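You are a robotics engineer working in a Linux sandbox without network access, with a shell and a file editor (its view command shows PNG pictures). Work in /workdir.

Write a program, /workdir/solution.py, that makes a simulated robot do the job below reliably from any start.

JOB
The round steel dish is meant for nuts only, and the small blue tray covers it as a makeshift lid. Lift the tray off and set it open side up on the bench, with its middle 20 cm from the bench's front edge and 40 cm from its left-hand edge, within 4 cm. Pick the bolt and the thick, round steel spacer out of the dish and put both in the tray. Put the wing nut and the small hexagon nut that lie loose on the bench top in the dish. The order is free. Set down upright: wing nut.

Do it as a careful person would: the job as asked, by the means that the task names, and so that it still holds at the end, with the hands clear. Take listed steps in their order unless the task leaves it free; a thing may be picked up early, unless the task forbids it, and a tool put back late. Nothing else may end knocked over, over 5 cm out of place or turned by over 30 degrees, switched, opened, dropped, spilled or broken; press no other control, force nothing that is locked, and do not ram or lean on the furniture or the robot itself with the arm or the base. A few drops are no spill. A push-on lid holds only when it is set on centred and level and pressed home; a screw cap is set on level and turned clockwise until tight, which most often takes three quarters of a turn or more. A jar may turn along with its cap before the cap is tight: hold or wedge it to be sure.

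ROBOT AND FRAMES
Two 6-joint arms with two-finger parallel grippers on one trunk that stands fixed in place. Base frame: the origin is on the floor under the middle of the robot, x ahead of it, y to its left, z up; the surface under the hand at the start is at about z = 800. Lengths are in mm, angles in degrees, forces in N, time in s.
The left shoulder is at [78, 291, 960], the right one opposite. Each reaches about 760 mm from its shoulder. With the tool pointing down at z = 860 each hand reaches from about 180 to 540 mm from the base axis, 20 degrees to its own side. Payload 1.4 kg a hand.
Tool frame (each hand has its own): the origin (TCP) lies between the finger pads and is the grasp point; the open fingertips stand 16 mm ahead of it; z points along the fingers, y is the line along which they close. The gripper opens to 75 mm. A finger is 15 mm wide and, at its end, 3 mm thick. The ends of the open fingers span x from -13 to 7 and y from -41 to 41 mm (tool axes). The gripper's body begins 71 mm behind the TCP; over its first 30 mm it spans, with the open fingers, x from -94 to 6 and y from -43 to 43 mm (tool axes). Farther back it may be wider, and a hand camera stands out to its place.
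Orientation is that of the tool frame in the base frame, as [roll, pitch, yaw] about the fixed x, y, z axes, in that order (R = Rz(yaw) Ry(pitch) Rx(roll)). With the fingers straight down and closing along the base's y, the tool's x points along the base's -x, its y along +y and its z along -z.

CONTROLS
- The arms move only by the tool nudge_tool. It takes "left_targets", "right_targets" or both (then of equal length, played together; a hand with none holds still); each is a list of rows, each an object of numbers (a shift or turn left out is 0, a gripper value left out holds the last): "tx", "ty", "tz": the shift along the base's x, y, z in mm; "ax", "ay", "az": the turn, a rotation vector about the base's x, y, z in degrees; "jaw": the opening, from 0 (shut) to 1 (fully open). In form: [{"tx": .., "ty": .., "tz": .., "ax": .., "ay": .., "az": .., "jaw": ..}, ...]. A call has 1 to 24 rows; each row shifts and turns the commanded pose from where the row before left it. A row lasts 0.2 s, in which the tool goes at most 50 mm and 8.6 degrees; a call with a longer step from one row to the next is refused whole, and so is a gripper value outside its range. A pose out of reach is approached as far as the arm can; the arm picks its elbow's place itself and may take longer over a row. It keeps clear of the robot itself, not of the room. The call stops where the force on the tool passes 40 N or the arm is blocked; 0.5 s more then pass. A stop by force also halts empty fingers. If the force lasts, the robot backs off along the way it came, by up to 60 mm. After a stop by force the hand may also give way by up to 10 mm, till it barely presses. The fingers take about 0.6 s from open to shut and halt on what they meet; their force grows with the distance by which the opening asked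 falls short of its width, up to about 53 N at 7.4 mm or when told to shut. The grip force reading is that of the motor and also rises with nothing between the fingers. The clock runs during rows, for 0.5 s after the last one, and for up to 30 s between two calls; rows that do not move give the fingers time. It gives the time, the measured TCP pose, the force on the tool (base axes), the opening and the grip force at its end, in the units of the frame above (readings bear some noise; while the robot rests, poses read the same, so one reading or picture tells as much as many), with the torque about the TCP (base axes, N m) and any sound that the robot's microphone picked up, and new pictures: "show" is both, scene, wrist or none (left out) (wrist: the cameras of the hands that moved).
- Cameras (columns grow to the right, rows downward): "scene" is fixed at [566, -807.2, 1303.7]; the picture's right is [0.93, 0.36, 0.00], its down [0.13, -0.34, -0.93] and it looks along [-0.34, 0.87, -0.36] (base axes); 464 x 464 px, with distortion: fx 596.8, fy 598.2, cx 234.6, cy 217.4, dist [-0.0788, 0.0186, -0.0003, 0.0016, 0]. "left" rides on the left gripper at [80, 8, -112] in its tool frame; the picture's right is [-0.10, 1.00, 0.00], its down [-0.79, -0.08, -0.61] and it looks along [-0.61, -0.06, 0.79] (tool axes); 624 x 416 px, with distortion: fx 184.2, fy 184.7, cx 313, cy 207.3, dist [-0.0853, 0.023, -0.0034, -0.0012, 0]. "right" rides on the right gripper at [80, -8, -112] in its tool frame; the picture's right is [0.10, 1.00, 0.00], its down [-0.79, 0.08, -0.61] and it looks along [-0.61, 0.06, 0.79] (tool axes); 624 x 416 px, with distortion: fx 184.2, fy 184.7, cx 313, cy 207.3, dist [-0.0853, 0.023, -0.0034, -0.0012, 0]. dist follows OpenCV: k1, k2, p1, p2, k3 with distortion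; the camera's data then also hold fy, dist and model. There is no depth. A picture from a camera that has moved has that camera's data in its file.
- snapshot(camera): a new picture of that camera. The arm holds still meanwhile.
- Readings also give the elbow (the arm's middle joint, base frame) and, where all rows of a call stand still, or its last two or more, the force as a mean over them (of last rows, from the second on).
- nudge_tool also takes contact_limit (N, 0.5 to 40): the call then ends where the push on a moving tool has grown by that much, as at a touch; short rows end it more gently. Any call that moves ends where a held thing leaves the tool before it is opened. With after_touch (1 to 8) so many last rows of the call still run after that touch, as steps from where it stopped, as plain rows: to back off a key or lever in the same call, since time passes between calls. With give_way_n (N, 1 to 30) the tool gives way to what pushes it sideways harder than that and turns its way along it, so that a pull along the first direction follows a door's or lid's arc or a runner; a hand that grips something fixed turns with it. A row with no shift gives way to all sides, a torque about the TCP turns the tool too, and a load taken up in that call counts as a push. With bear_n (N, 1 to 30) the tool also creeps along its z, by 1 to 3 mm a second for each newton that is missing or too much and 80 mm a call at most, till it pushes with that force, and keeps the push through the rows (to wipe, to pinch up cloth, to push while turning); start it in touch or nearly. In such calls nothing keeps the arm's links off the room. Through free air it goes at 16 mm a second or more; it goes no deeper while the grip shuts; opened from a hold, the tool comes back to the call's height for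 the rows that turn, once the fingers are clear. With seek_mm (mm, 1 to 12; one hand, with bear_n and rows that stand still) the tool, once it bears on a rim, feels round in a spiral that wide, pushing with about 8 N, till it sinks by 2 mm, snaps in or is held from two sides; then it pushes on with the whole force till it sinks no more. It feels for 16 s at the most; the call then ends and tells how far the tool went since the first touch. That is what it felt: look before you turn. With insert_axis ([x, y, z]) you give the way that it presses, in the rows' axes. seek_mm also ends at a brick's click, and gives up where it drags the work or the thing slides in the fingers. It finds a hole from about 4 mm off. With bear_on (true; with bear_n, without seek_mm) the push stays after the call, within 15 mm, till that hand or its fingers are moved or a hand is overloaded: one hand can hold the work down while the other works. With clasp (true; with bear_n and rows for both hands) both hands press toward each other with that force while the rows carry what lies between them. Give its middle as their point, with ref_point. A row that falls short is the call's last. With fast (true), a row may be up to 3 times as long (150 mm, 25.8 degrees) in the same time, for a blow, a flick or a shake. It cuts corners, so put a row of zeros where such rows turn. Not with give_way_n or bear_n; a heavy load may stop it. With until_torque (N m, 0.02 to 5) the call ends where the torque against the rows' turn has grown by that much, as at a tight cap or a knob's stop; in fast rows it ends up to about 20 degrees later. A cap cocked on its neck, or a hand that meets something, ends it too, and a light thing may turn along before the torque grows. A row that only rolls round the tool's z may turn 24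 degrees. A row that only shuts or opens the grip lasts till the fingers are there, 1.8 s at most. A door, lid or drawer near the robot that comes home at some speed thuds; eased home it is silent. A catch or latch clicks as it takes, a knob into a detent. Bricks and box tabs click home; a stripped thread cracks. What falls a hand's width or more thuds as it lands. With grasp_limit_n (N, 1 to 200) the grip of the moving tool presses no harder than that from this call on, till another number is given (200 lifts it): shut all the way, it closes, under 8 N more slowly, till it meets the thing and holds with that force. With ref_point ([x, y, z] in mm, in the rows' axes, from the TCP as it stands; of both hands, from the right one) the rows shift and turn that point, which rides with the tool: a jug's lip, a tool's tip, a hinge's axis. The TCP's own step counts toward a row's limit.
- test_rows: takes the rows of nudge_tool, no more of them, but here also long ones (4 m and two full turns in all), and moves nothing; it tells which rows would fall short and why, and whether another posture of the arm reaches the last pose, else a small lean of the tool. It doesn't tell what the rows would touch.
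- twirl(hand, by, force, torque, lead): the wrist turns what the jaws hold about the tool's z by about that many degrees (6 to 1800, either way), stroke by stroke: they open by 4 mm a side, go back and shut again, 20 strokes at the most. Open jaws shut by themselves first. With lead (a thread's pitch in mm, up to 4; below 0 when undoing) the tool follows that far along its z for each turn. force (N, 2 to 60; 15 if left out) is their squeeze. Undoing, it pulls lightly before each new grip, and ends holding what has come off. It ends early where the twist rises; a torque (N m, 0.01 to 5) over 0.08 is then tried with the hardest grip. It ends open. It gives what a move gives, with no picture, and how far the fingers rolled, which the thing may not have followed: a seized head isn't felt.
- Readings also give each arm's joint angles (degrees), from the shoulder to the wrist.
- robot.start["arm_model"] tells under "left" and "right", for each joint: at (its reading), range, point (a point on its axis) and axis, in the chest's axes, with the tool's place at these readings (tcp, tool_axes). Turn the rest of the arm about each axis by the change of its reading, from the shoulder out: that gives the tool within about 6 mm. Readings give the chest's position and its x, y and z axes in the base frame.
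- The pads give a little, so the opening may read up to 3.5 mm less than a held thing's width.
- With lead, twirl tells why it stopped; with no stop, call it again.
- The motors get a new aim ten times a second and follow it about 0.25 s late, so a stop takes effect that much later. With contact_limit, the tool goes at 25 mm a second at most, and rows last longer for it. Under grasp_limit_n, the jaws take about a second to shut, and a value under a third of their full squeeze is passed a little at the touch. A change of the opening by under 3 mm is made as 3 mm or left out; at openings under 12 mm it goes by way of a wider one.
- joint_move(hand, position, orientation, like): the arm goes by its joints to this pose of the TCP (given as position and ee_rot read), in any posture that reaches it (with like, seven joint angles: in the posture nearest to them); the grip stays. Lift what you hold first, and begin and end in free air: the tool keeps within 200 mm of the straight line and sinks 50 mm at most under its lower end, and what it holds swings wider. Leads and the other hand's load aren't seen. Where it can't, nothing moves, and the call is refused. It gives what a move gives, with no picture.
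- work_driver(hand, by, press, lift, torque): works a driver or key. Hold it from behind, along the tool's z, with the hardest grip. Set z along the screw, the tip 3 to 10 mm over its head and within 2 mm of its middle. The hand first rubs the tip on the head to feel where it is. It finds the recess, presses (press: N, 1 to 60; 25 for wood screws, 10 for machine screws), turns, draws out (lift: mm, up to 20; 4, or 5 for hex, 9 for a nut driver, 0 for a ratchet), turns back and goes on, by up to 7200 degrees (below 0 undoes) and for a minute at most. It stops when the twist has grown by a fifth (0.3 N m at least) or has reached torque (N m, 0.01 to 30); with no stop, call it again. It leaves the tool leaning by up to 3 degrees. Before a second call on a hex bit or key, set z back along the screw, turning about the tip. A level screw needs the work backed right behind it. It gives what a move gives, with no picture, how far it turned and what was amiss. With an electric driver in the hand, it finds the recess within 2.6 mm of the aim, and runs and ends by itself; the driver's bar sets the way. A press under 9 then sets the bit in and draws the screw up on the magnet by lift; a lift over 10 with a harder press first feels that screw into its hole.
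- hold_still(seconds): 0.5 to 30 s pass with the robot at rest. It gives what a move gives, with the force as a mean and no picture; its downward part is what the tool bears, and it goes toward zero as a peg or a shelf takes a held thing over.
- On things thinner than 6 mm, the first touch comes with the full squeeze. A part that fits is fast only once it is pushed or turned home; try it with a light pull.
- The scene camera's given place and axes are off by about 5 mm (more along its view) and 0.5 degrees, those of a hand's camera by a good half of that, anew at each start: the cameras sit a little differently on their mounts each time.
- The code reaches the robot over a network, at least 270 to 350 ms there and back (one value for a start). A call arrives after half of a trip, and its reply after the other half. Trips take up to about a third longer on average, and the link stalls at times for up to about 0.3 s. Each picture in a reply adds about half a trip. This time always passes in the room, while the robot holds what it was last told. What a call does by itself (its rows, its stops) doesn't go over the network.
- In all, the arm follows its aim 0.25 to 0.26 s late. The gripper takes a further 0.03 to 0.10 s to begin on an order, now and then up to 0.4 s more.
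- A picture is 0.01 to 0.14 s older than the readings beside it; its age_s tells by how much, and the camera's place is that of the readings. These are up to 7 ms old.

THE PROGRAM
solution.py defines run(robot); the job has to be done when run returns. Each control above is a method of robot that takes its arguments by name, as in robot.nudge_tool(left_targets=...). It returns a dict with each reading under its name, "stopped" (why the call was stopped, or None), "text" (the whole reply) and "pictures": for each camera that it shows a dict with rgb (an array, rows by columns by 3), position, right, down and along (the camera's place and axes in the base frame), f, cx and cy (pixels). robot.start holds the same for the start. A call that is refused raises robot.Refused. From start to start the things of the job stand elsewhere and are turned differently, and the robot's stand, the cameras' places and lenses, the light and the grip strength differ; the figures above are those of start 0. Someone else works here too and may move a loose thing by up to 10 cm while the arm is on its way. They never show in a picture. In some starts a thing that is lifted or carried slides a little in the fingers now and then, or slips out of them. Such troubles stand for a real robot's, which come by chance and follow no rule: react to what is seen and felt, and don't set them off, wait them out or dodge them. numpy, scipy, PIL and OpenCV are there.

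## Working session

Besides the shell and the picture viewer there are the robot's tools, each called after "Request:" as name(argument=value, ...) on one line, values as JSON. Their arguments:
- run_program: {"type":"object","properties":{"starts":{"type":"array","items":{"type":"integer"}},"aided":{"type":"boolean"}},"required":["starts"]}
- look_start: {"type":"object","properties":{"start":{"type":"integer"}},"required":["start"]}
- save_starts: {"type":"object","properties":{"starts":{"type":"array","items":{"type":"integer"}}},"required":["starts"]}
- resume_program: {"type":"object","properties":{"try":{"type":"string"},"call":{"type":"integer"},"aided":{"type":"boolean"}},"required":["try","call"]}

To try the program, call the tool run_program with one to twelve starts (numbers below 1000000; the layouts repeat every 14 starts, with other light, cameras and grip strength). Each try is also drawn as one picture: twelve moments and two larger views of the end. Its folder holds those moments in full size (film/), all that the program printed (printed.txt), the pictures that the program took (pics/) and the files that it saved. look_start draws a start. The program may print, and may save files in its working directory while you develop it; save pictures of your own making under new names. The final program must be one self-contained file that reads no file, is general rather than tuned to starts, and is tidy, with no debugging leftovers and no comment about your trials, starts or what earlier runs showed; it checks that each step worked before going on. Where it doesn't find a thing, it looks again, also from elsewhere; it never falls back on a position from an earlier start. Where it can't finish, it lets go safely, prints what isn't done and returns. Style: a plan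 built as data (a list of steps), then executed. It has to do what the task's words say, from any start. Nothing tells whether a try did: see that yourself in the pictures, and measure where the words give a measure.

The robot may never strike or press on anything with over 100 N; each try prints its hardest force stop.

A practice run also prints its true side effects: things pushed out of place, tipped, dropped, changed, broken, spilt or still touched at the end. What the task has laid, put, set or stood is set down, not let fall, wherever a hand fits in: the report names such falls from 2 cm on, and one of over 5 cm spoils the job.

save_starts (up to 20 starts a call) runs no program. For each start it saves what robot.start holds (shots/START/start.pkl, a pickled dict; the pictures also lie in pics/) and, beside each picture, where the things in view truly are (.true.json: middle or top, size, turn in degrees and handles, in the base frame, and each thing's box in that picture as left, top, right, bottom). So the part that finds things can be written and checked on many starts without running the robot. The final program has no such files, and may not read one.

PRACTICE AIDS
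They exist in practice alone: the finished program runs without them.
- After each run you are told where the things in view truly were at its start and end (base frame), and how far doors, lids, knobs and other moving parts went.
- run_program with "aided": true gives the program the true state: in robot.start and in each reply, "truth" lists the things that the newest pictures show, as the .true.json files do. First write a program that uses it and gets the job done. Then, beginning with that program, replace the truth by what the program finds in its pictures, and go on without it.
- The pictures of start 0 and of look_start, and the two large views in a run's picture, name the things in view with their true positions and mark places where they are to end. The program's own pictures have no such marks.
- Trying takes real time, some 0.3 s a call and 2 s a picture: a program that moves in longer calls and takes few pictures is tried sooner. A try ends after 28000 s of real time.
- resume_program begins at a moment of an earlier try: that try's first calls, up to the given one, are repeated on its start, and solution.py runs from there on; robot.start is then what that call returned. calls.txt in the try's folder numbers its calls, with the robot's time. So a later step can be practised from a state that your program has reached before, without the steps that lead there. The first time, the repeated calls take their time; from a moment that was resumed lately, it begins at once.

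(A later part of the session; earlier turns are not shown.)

```bash
cd /workdir && sed -n 1240,1615p solution.py
```

```text
# ---------------------------------------------------------------- the job


@dataclass(frozen=True)
class Step:
    """Take a thing and set it down in a container, or on the bench at a mark."""

    thing: str
    out_of: str = None
    into: str = None
    mark: tuple = None  # from the bench's front edge and from its left-hand edge
    upright: bool = False
    needs: "Step" = None

    def __str__(self):
        return f"the {self.thing} into the {self.into}" if self.into else f"the {self.thing} onto the bench"


UNCOVER = Step("tray", mark=(200, 400), upright=True)
PLAN = [
    UNCOVER,
    Step("bolt", out_of="dish", into="tray", needs=UNCOVER),
    Step("spacer", out_of="dish", into="tray", needs=UNCOVER),
    Step("hexagon nut", into="dish", needs=UNCOVER),
    Step("wing nut", into="dish", upright=True, needs=UNCOVER),
]

# Stances: reach, degrees inward, height, the camera's turn outward and the lean.
PARK = (270, -25, 990, 0, 0)
SURVEYS = [
    [(280, 20, 990, 20, 0), (260, 30, 970, 30, 0), (380, 25, 930, -70, 0),
     (380, 25, 930, 60, 0), (490, 20, 930, 0, 25), (260, 25, 930, 25, 0)],
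    [(260, 0, 990, 40, 0), (340, 10, 960, -40, 0), (420, 0, 950, 50, 10), (300, 15, 950, 0, 0)],
]
HOVER = 28.0  # the last look at a thing is taken from this far above the grasp
WITHIN_REACH = np.array([340.0, 0.0, BENCH_Z])  # of both hands
PRESS = 5.0  # the soft arm is sent this far beyond a surface, to be sure of reaching it
CERTAIN, SURE, LIKELY = 0.88, 0.72, 0.55  # the scores that end a search, that find a thing anew and that confirm it
ATTEMPTS = 6


class Job:
    def __init__(self, robot):
        self.arms = [Arm(robot, hand) for hand in HANDS]
        self.arm = None  # the one over the bench
        self.held = None  # the grasp by which it holds a thing
        self.calibration = Calibration([arm.chain for arm in self.arms])
        self.things, self.clutter = {}, np.zeros((0, 3))
        self.disturbed = set()  # the names of things that were handled or lost

    # ------------------------------------------------------------ moving and looking

    def room(self, without=None):
        solids = [thing.solid() for name, thing in self.things.items() if name != without]
        return Room(np.concatenate([self.clutter] + solids), self.calibration)

    def park(self):
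        if self.arm:
            self.arm.travel(self.arm.stance(*PARK), hand_points(FULL_GAP), CROSS_Z + 20, gap=FULL_GAP)
        self.arm = None

    def bring(self, arm, q, gap):
        """Bring an empty hand to these joint readings, with the other one out of the way."""
        if arm is not self.arm:
            self.park()
        self.arm = arm
        arm.travel(q, hand_points(FULL_GAP), CROSS_Z, gap=gap)

    def landmarks(self):
        """The tray serves as a measure once it has been seen to stand level."""
        return [thing for thing in self.things.values() if thing.kind is TRAY and thing.score > 0]

    def look(self):
        view = self.arm.look()
        self.calibration.add(view)
        self.calibration.refine([view], self.landmarks(), 6, (5, 4))
        self.calibration.refine([view], self.landmarks(), 3, (3, 2))
        return view

    def inspect(self, point, swings=(-30, 30)):
        """Pictures of a place from several sides."""
        room, views = self.room(), []
        for swing in swings:
            options = [(*vantage(arm, point, room, swing), arm) for arm in self.arms]
            q, cost, arm = min(options, key=lambda option: option[1] - 25 * (option[2] is self.arm))
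            if np.isfinite(cost):
                self.bring(arm, q, FULL_GAP)
                views.append(self.look())
        return views

    def spot_anywhere(self, name, least=SURE):
        self.things.pop(name, None)
        return self.spot(name, self.calibration.views, self.calibration.bench_point(235, 300), 450, least)

    def calibrate(self):
        """Learn the arms' errors from all pictures so far, and tell whether that worked."""
        return self.calibration.begin() and self.spot_anywhere("tray", 0.3) and self.calibration.finish(self.things["tray"])

    def survey(self):
        """Look over the bench with both hands, and find what lies on it."""
        calibration = self.calibration
        for arm in self.arms:
            arm.go([arm.stance(*PARK)], gap=FULL_GAP)
        for stances in SURVEYS:
            for self.arm in self.arms:
                for stance in stances:
                    self.arm.go([self.arm.stance(*stance)], pace=25)
                    self.arm.rest()
                    calibration.add(self.arm.look())
                self.arm.go([self.arm.stance(*stances[0]), self.arm.stance(*PARK)])
            self.arm = None
            is_fitted = self.calibrate()
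            if is_fitted and not calibration.is_strained():
                break
        if not is_fitted:
            self.things.clear()
            raise Trouble("the bench's corner and the tray are not both in sight")
        if self.things["tray"].place[2] > BENCH_Z + 20:
            self.things["dish"] = Thing(DISH, self.things["tray"].place * [1, 1, 0] + BENCH_Z * UP, 0.0)
        for name in ("dish", "wing nut", "hexagon nut"):
            if name not in self.things:
                self.spot_anywhere(name)
        floor = calibration.bench_point(*np.meshgrid(np.arange(6.0, 590, 3), np.arange(6.0, 700, 3)))
        self.clutter = find_clutter(calibration.views, floor, self.containers())

    # ------------------------------------------------------------ finding things

    def containers(self, without=None):
        return [self.things[name] for name in CONTAINERS if name in self.things and name != without]

    def is_open_bench(self, points, without=None):
        depth, inward = self.calibration.bench_coordinates(points).T
        free = (depth > 0) & (inward > 0) & (inward < 750) & ~self.calibration.is_beyond(points)
        for container in self.containers(without):
            free &= ~container.covers(points) | (container.place[2] > BENCH_Z + 20) | (without == "tray")
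        if len(self.clutter):
            free &= KDTree(self.clutter[:, :2]).query(points[:, :2])[0] > 4
        return free

    def kinds(self, name):
        """The ways in which a thing may lie. A container that was seen or set down level stays so."""
        stands = name in CONTAINERS and name in self.things and not self.things[name].kind.is_tipped
        return KINDS[name] if name in self.disturbed and not stands else KINDS[name][:1]

    def supports(self, name, kind, views):
        """Whatever the thing may stand on."""
        containers, on_bench = self.containers(name), functools.partial(self.is_open_bench, without=name)
        for level in kind.levels:
            yield Support(BENCH_Z + level, on_bench, views, hidden_by=() if level else containers)
        for container in containers:
            if name in PARTS and not container.kind.is_tipped:
                above = [other for other in containers if other.place[2] > container.place[2]]
                yield Support(container.floor_z, container.covers, views, container.rim(), above)

    def spot(self, name, views, near, radius, least=SURE, level=None):
        """Search the pictures for a thing about a place, and tell whether it was found."""
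        found = [(thing, support) for kind in self.kinds(name) for support in self.supports(name, kind, views)
                 if level is None or abs(support.z - level) < 1
                 for thing in support.search(kind, near, radius) if thing.score > least]
        others = [other for other in PARTS if other != name and name in PARTS]
        known = [self.things[other] for other in others if other in self.things]
        kinds = [self.things[other].kind if other in self.things else PARTS[other][0] for other in others]
        tipped_as = self.things[name].kind if name in self.things and self.things[name].kind.is_tipped else None
        for thing, support in sorted(found, key=lambda pair: -pair[0].score - 0.15 * (pair[0].kind is tipped_as)):
            if not support.has_rival(thing, known, kinds):
                if not any(mark.kind is thing.kind and np.linalg.norm(mark.place - thing.place) < 3
                           for mark in self.landmarks()):
                    self.things[name] = thing
                return True
        return False

    def confirm(self, name, views):
        """Whether the pictures show the thing about where it is thought to be."""
        thing = self.things.get(name)
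        return thing is not None and bool(views) and self.spot(name, views, thing.place, 18, LIKELY, thing.place[2])

    def seek(self, name, *likely):
        """Look for a thing at likely places, in the dish and the tray, and then all over the bench."""
        places = [*likely] + [container.place for container in self.containers(name)]
        places += list(self.calibration.bench_point(*grid((100, 270), (100, 300, 500)).T))
        self.things.pop(name, None)
        self.disturbed.add(name)
        found = []
        for count, place in enumerate(places):
            views = self.inspect(place, (-30, 30) if count != 1 else (-50, 0, 50))
            for container in CONTAINERS.keys() - {name}:
                self.confirm(container, views)
            if views and self.spot(name, views, place, 170):
                found.append(self.things[name])
                if found[-1].score > CERTAIN:
                    break
                del self.things[name]
        if not found:
            raise Trouble(f"the {name} is not in sight")
        self.things[name] = max(found, key=lambda thing: thing.score)

    def locate(self, name, views, near):
        """Find a thing in these pictures of a place, or else go and seek it. Tells whether it had stayed put."""
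        if self.confirm(name, views):
            return True
        if not (views and self.spot(name, views, near, 130)):
            self.seek(name, near)
        return False

    def look_into(self, container, names):
        if container not in self.things:
            self.seek(container)
        views = self.inspect(self.things[container].place)
        for name in (container, *names):
            self.locate(name, views, self.things[container].place)

    # ------------------------------------------------------------ picking and placing

    def target(self, step):
        return self.things[step.into].place if step.into else self.calibration.bench_point(*step.mark)

    def goals(self, step, thing):
        """Where the thing may be set down: where it belongs or, for a better grip, elsewhere on the bench."""
        if step.into:
            container = self.things[step.into]
            offsets = container.kind.spots
            leaves_room = 0.3 * np.abs(np.linalg.norm(offsets, axis=1) - 24)
            final = Goal(container.world(offsets) * [1, 1, 0] + container.floor_z * UP, leaves_room, 9)
        else:
            offsets = disc(18, 6)
            final = Goal(self.target(step) + offsets, 0.8 * np.linalg.norm(offsets, axis=1), 20)
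        spots = self.calibration.bench_point(*grid(np.arange(50, 260, 40), np.arange(60, 600, 40)).T)
        spots = spots[np.linalg.norm(spots - thing.place, axis=1) > 30]
        detour = Goal(spots, np.linalg.norm(spots - WITHIN_REACH, axis=1) / 10, 90)
        if not thing.kind.is_tipped:
            options = [(final, False, 0), (detour, False, 400)]
        elif step.upright:
            options = [(detour, True, 0), (final, True, 200), (detour, False, 400)]
        else:
            options = [(final, True, 0), (final, False, 80), (detour, False, 400)]
        return [replace(goal, is_righting=is_righting, costs=goal.costs + extra) for goal, is_righting, extra in options]

    def is_done(self, step):
        thing = self.things.get(step.thing)
        if thing is None or (step.upright and thing.kind.is_tipped):
            return False
        if step.into:
            return step.into in self.things and self.things[step.into].holds(thing)
        return np.linalg.norm(thing.place - self.target(step)) < 30

    def check_hold(self):
        if not self.arm.is_holding():
            raise Trouble("it is not in the fingers")

    def pick(self, step):
        """Hover over the thing till a look from there, or from all round, confirms it. Then take it."""
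        name, hovering, is_certain = step.thing, False, False
        for _ in range(6):
            thing = self.things[name]
            grasp = best_grasp(self.arms, thing, self.goals(step, thing), self.room(without=name))
            if grasp is None:
                raise Trouble("there is no clear way")
            if hovering and grasp.arm is self.arm and grasp.is_below(*self.arm.pose()):
                break
            self.bring(grasp.arm, grasp.q(HOVER), grasp.gap)
            if is_certain:
                break
            hovering = self.locate(name, [self.look()], thing.place)
            is_certain = not hovering and np.linalg.norm(self.things[name].place - thing.place) < 6
        else:
            raise Trouble("it does not stay where it is seen")
        arm = self.arm
        self.disturbed.add(name)
        arm.go([grasp.q(HOVER - 5)], pace=8, gap=grasp.gap)
        arm.settle(grasp.q(HOVER - 5))
        arm.go([grasp.q(3)], pace=5, free=False)
        arm.go([grasp.q(-PRESS if name in PARTS else 0)], pace=3, free=False)
        arm.grip(0)
        if not (arm.is_holding() and thing.kind.fits(arm.gap)):
            raise Trouble("the fingers did not get it")
        self.held = grasp
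        del self.things[name]
        arm.go([grasp.q(20)], pace=5)
        self.check_hold()

    def carry(self, drop):
        points = np.r_[hand_points(self.held.gap), self.held.load()]
        self.arm.travel(drop.q(max(20, CARRY_Z - drop.thing.place[2])), points, CARRY_Z, pace=20)
        self.check_hold()

    def set_down(self, drop):
        arm = self.arm
        arm.go([drop.q(20)], pace=10)
        arm.settle(drop.q(20), within=2)
        arm.go([drop.q(-3)], pace=4, free=False)
        self.check_hold()
        arm.grip(arm.gap + RELEASE + 2)
        self.held = None
        arm.go([drop.q(HOVER + 10)], pace=8)

    def place(self, step):
        """Carry the held thing over its spot, look once more, set it down and see that it is there."""
        drop = None
        for _ in range(3):
            new = best_drop(self.held, self.goals(step, self.held.thing), self.room(), drop)
            if new is None:
                raise Trouble("there is no room for it")
            settled, drop = drop is not None and np.linalg.norm(new.tcp - drop.tcp) < 12, new
            if settled:
                break
            self.carry(drop)
            if step.into:
                views = [self.look()]
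                if not self.confirm(step.into, views):
                    self.spot(step.into, views, self.target(step), 130)
        self.set_down(drop)
        self.things[step.thing] = drop.thing
        self.locate(step.thing, [self.look()], drop.thing.place)

    def let_go(self):
        """Put a held thing back where it was taken, open the fingers a little and lift them clear."""
        if self.held and self.arm.is_holding():
            with contextlib.suppress(Trouble):
                if not self.held.is_below(*self.arm.pose()):
                    self.carry(self.held)
                self.set_down(self.held)
        self.held = None
        if self.arm:
            self.arm.grip(min(FULL_GAP, self.arm.gap + 12))
            self.arm.go([self.arm.raised(self.arm.q, hand_points(self.arm.gap), CARRY_Z + 10)], pace=8)

    def carry_out(self, step, plan):
        if step.out_of and step.thing not in self.things:
            self.look_into(step.out_of, [other.thing for other in plan
                                         if other.out_of == step.out_of and other.thing not in self.things])
        has_fallen = False  # a thing that falls into its place has not been set down there
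        for _ in range(ATTEMPTS):
            for name in filter(None, (step.into, step.thing)):
                if name not in self.things:
                    self.seek(name)
            if self.is_done(step) and not has_fallen:
                return
            taken_from, has_fallen = self.things[step.thing].place, False
            try:
                self.pick(step)
                self.place(step)
            except Trouble as trouble:
                print(f"Moving {step}: {trouble}")
                has_fallen = step.thing not in self.things
                below = self.arm.pose()[1] * [1, 1, 0] + BENCH_Z * UP if self.arm else taken_from
                self.let_go()
                self.seek(step.thing, below, taken_from)

    def work(self, plan):
        """Do the steps, then look at everything again; repeat for what does not hold."""
        self.survey()
        for _ in range(3):
            for step in plan:
                if step.needs is None or self.is_done(step.needs):
                    try:
                        self.carry_out(step, plan)
                    except Trouble as trouble:
                        print(f"Moving {step}: {trouble}")
                        self.let_go()
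            for container in ("tray", "dish"):
                self.look_into(container, [step.thing for step in plan if step.into == container and self.is_done(step)])
            if all(map(self.is_done, plan)):
                break


def run(robot):
    job = Job(robot)
    for action in (functools.partial(job.work, PLAN), job.let_go, job.park):
        try:
            action()
        except Trouble as trouble:
            print(f"Stopped: {trouble}")
    undone = [str(step) for step in PLAN if not job.is_done(step)]
    print("Not done: " + "; ".join(undone) if undone else "All done.")
```

```bash
cd /workdir && python - <<'E'
import cv2, numpy as np
names="119_right 121_right 124_right 126_right 128_right 131_right 147_right 151_left 153_left 155_left 158_left 160_left".split()
ims=[]
for n in names:
    im=cv2.imread(f'runs/027_start216/pics/{n}.png')
    cv2.putText(im,n,(5,20),0,0.7,(0,0,255),2)
    ims.append(im)
sheet=np.vstack([np.hstack(ims[i:i+3]) for i in range(0,12,3)])
cv2.imwrite('view/s216_search.png',sheet)
E
```

```text
(no output)
```

View /workdir/view/s216_search.png

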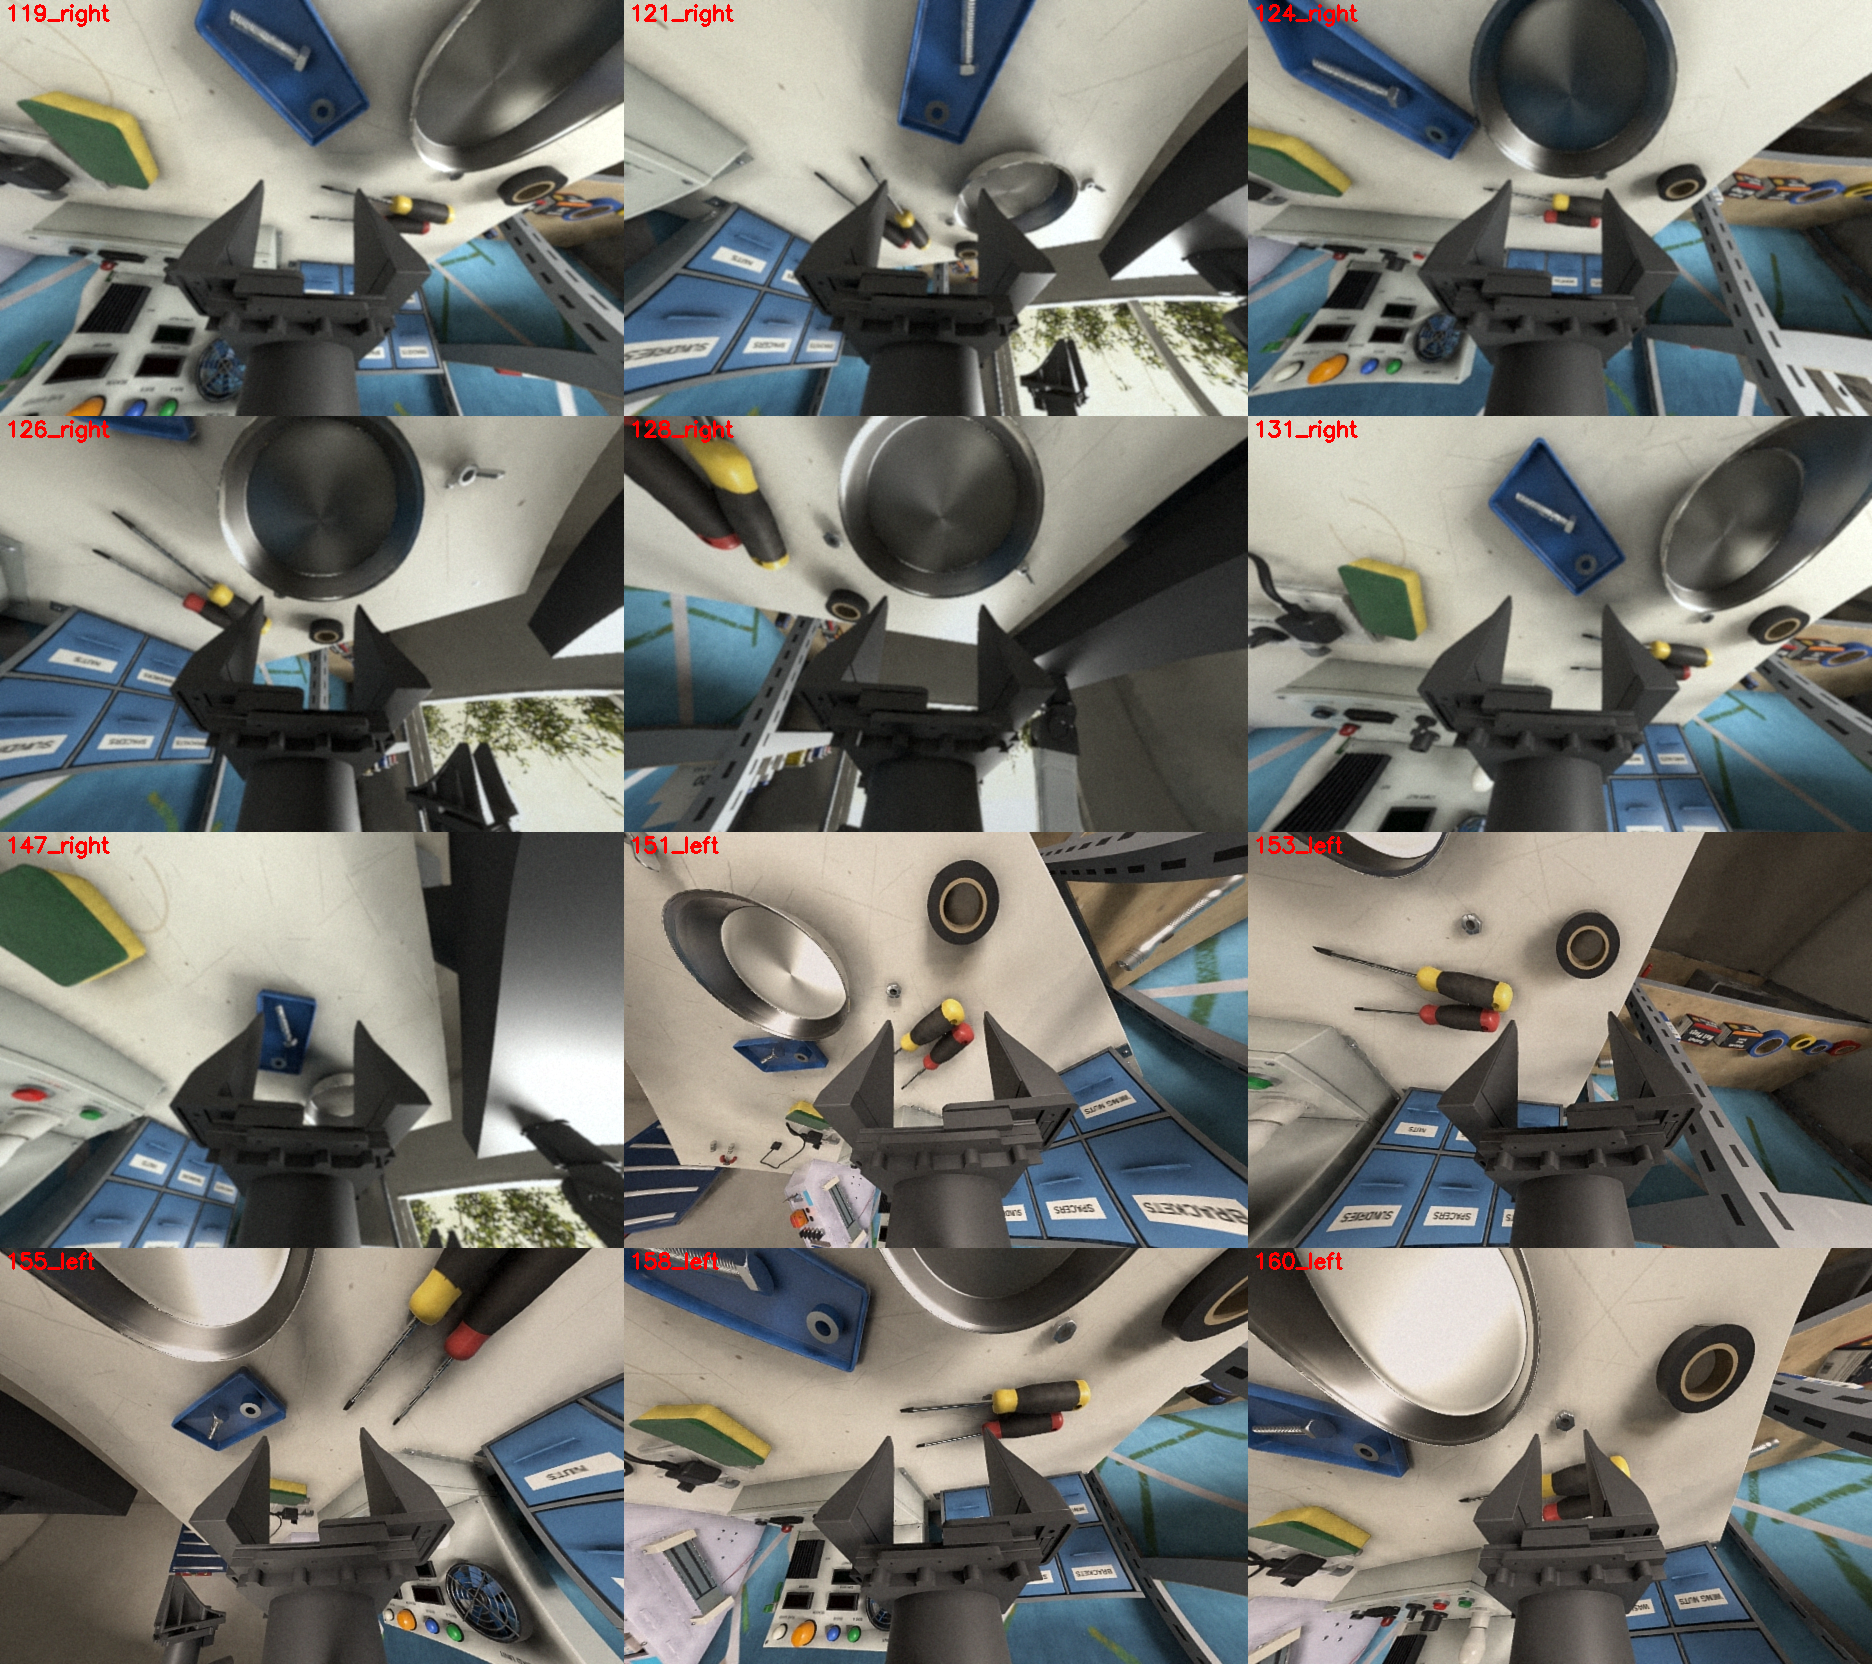

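```bash
cd /workdir && python - <<'E'
import cv2, numpy as np, glob
rows=[]
for s in range(210,220):
    f=sorted(p for p in glob.glob(f'runs/027_start{s}/pics/*.png') if 'scene' not in p)
    pair=[]
    for p in (f[-4],f[-2]):
        im=cv2.imread(p)[0:220,90:560].copy()
        cv2.putText(im,str(s),(5,20),0,0.7,(0,0,255),2)
        pair.append(im)
    rows.append(np.hstack(pair))
sheet=np.vstack([np.hstack(rows[i:i+2]) for i in range(0,10,2)])
cv2.imwrite('view/s210_ends.png',sheet)
E
cmp solution.py runs/027_start219/solution.py && echo "solution.py is the tried file"
```

```text
solution.py is the tried file
```

View /workdir/view/s210_ends.png

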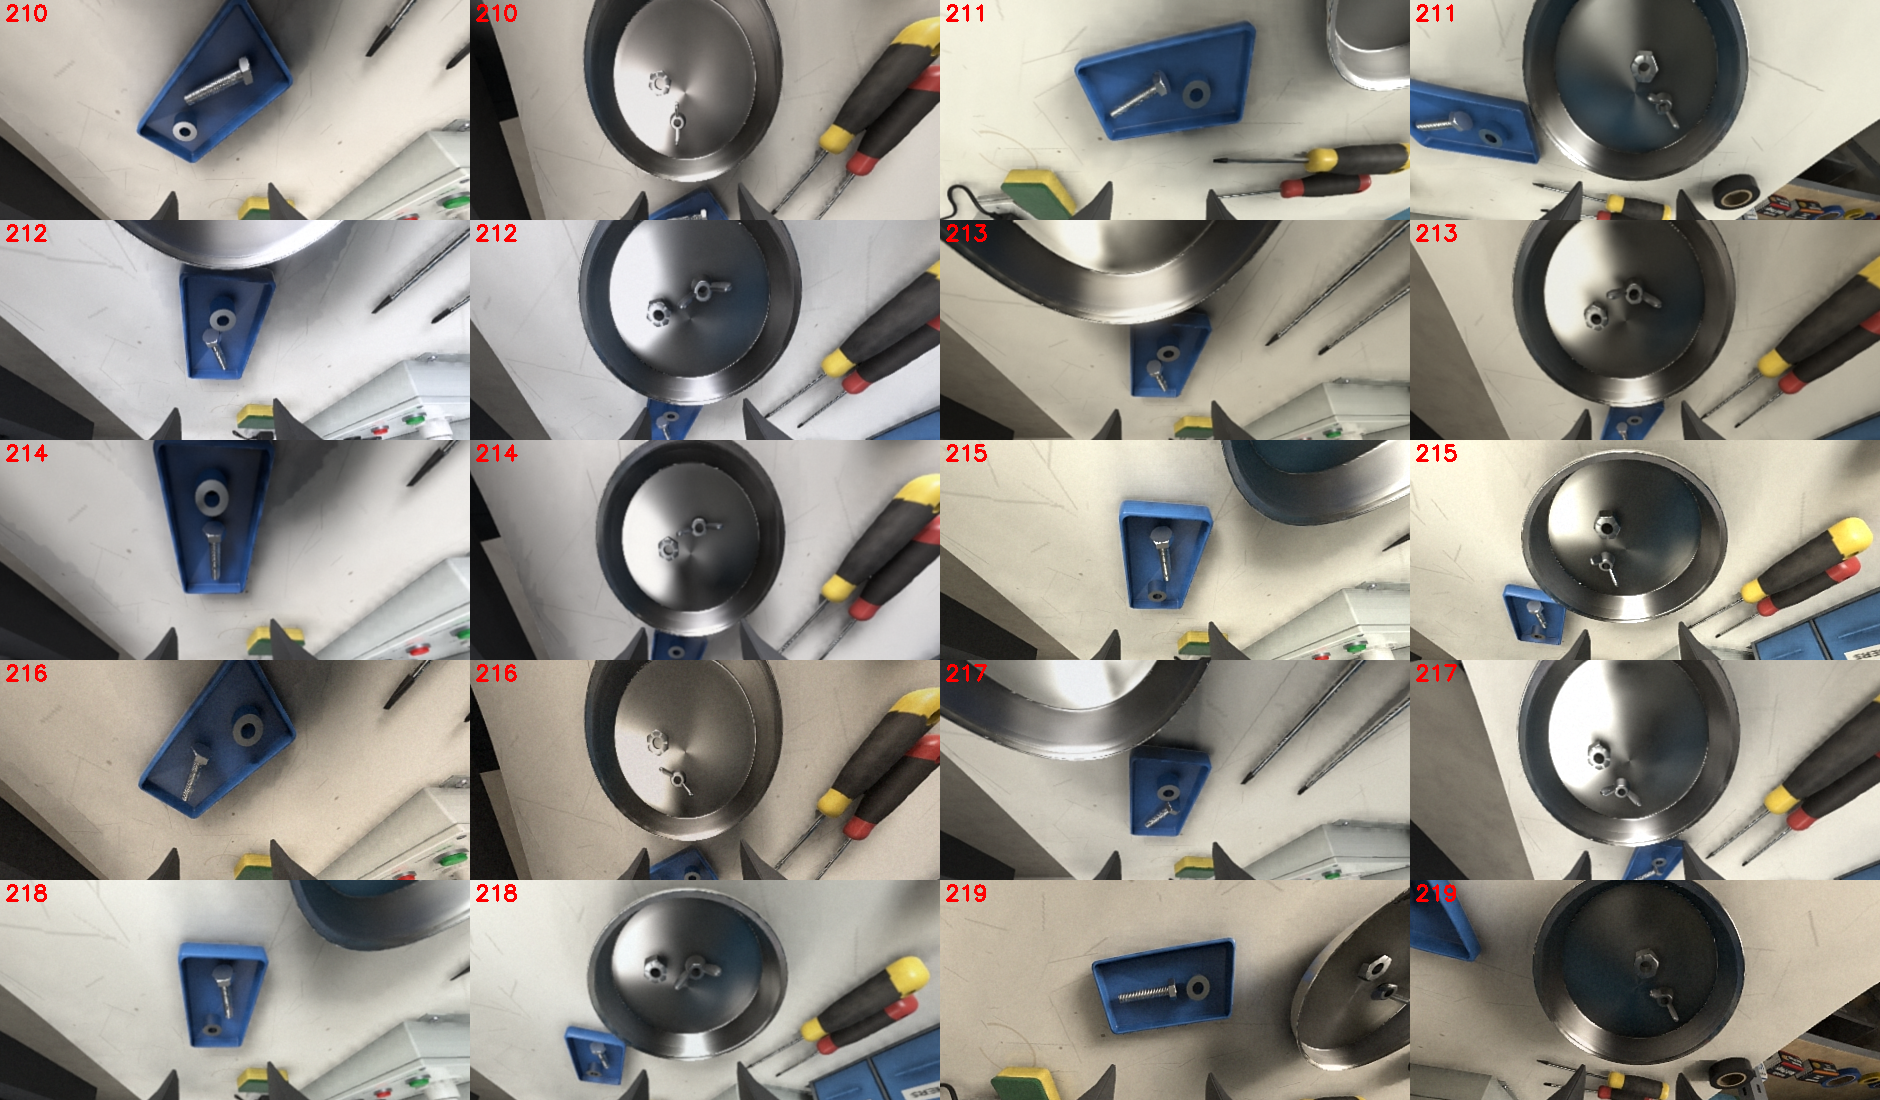

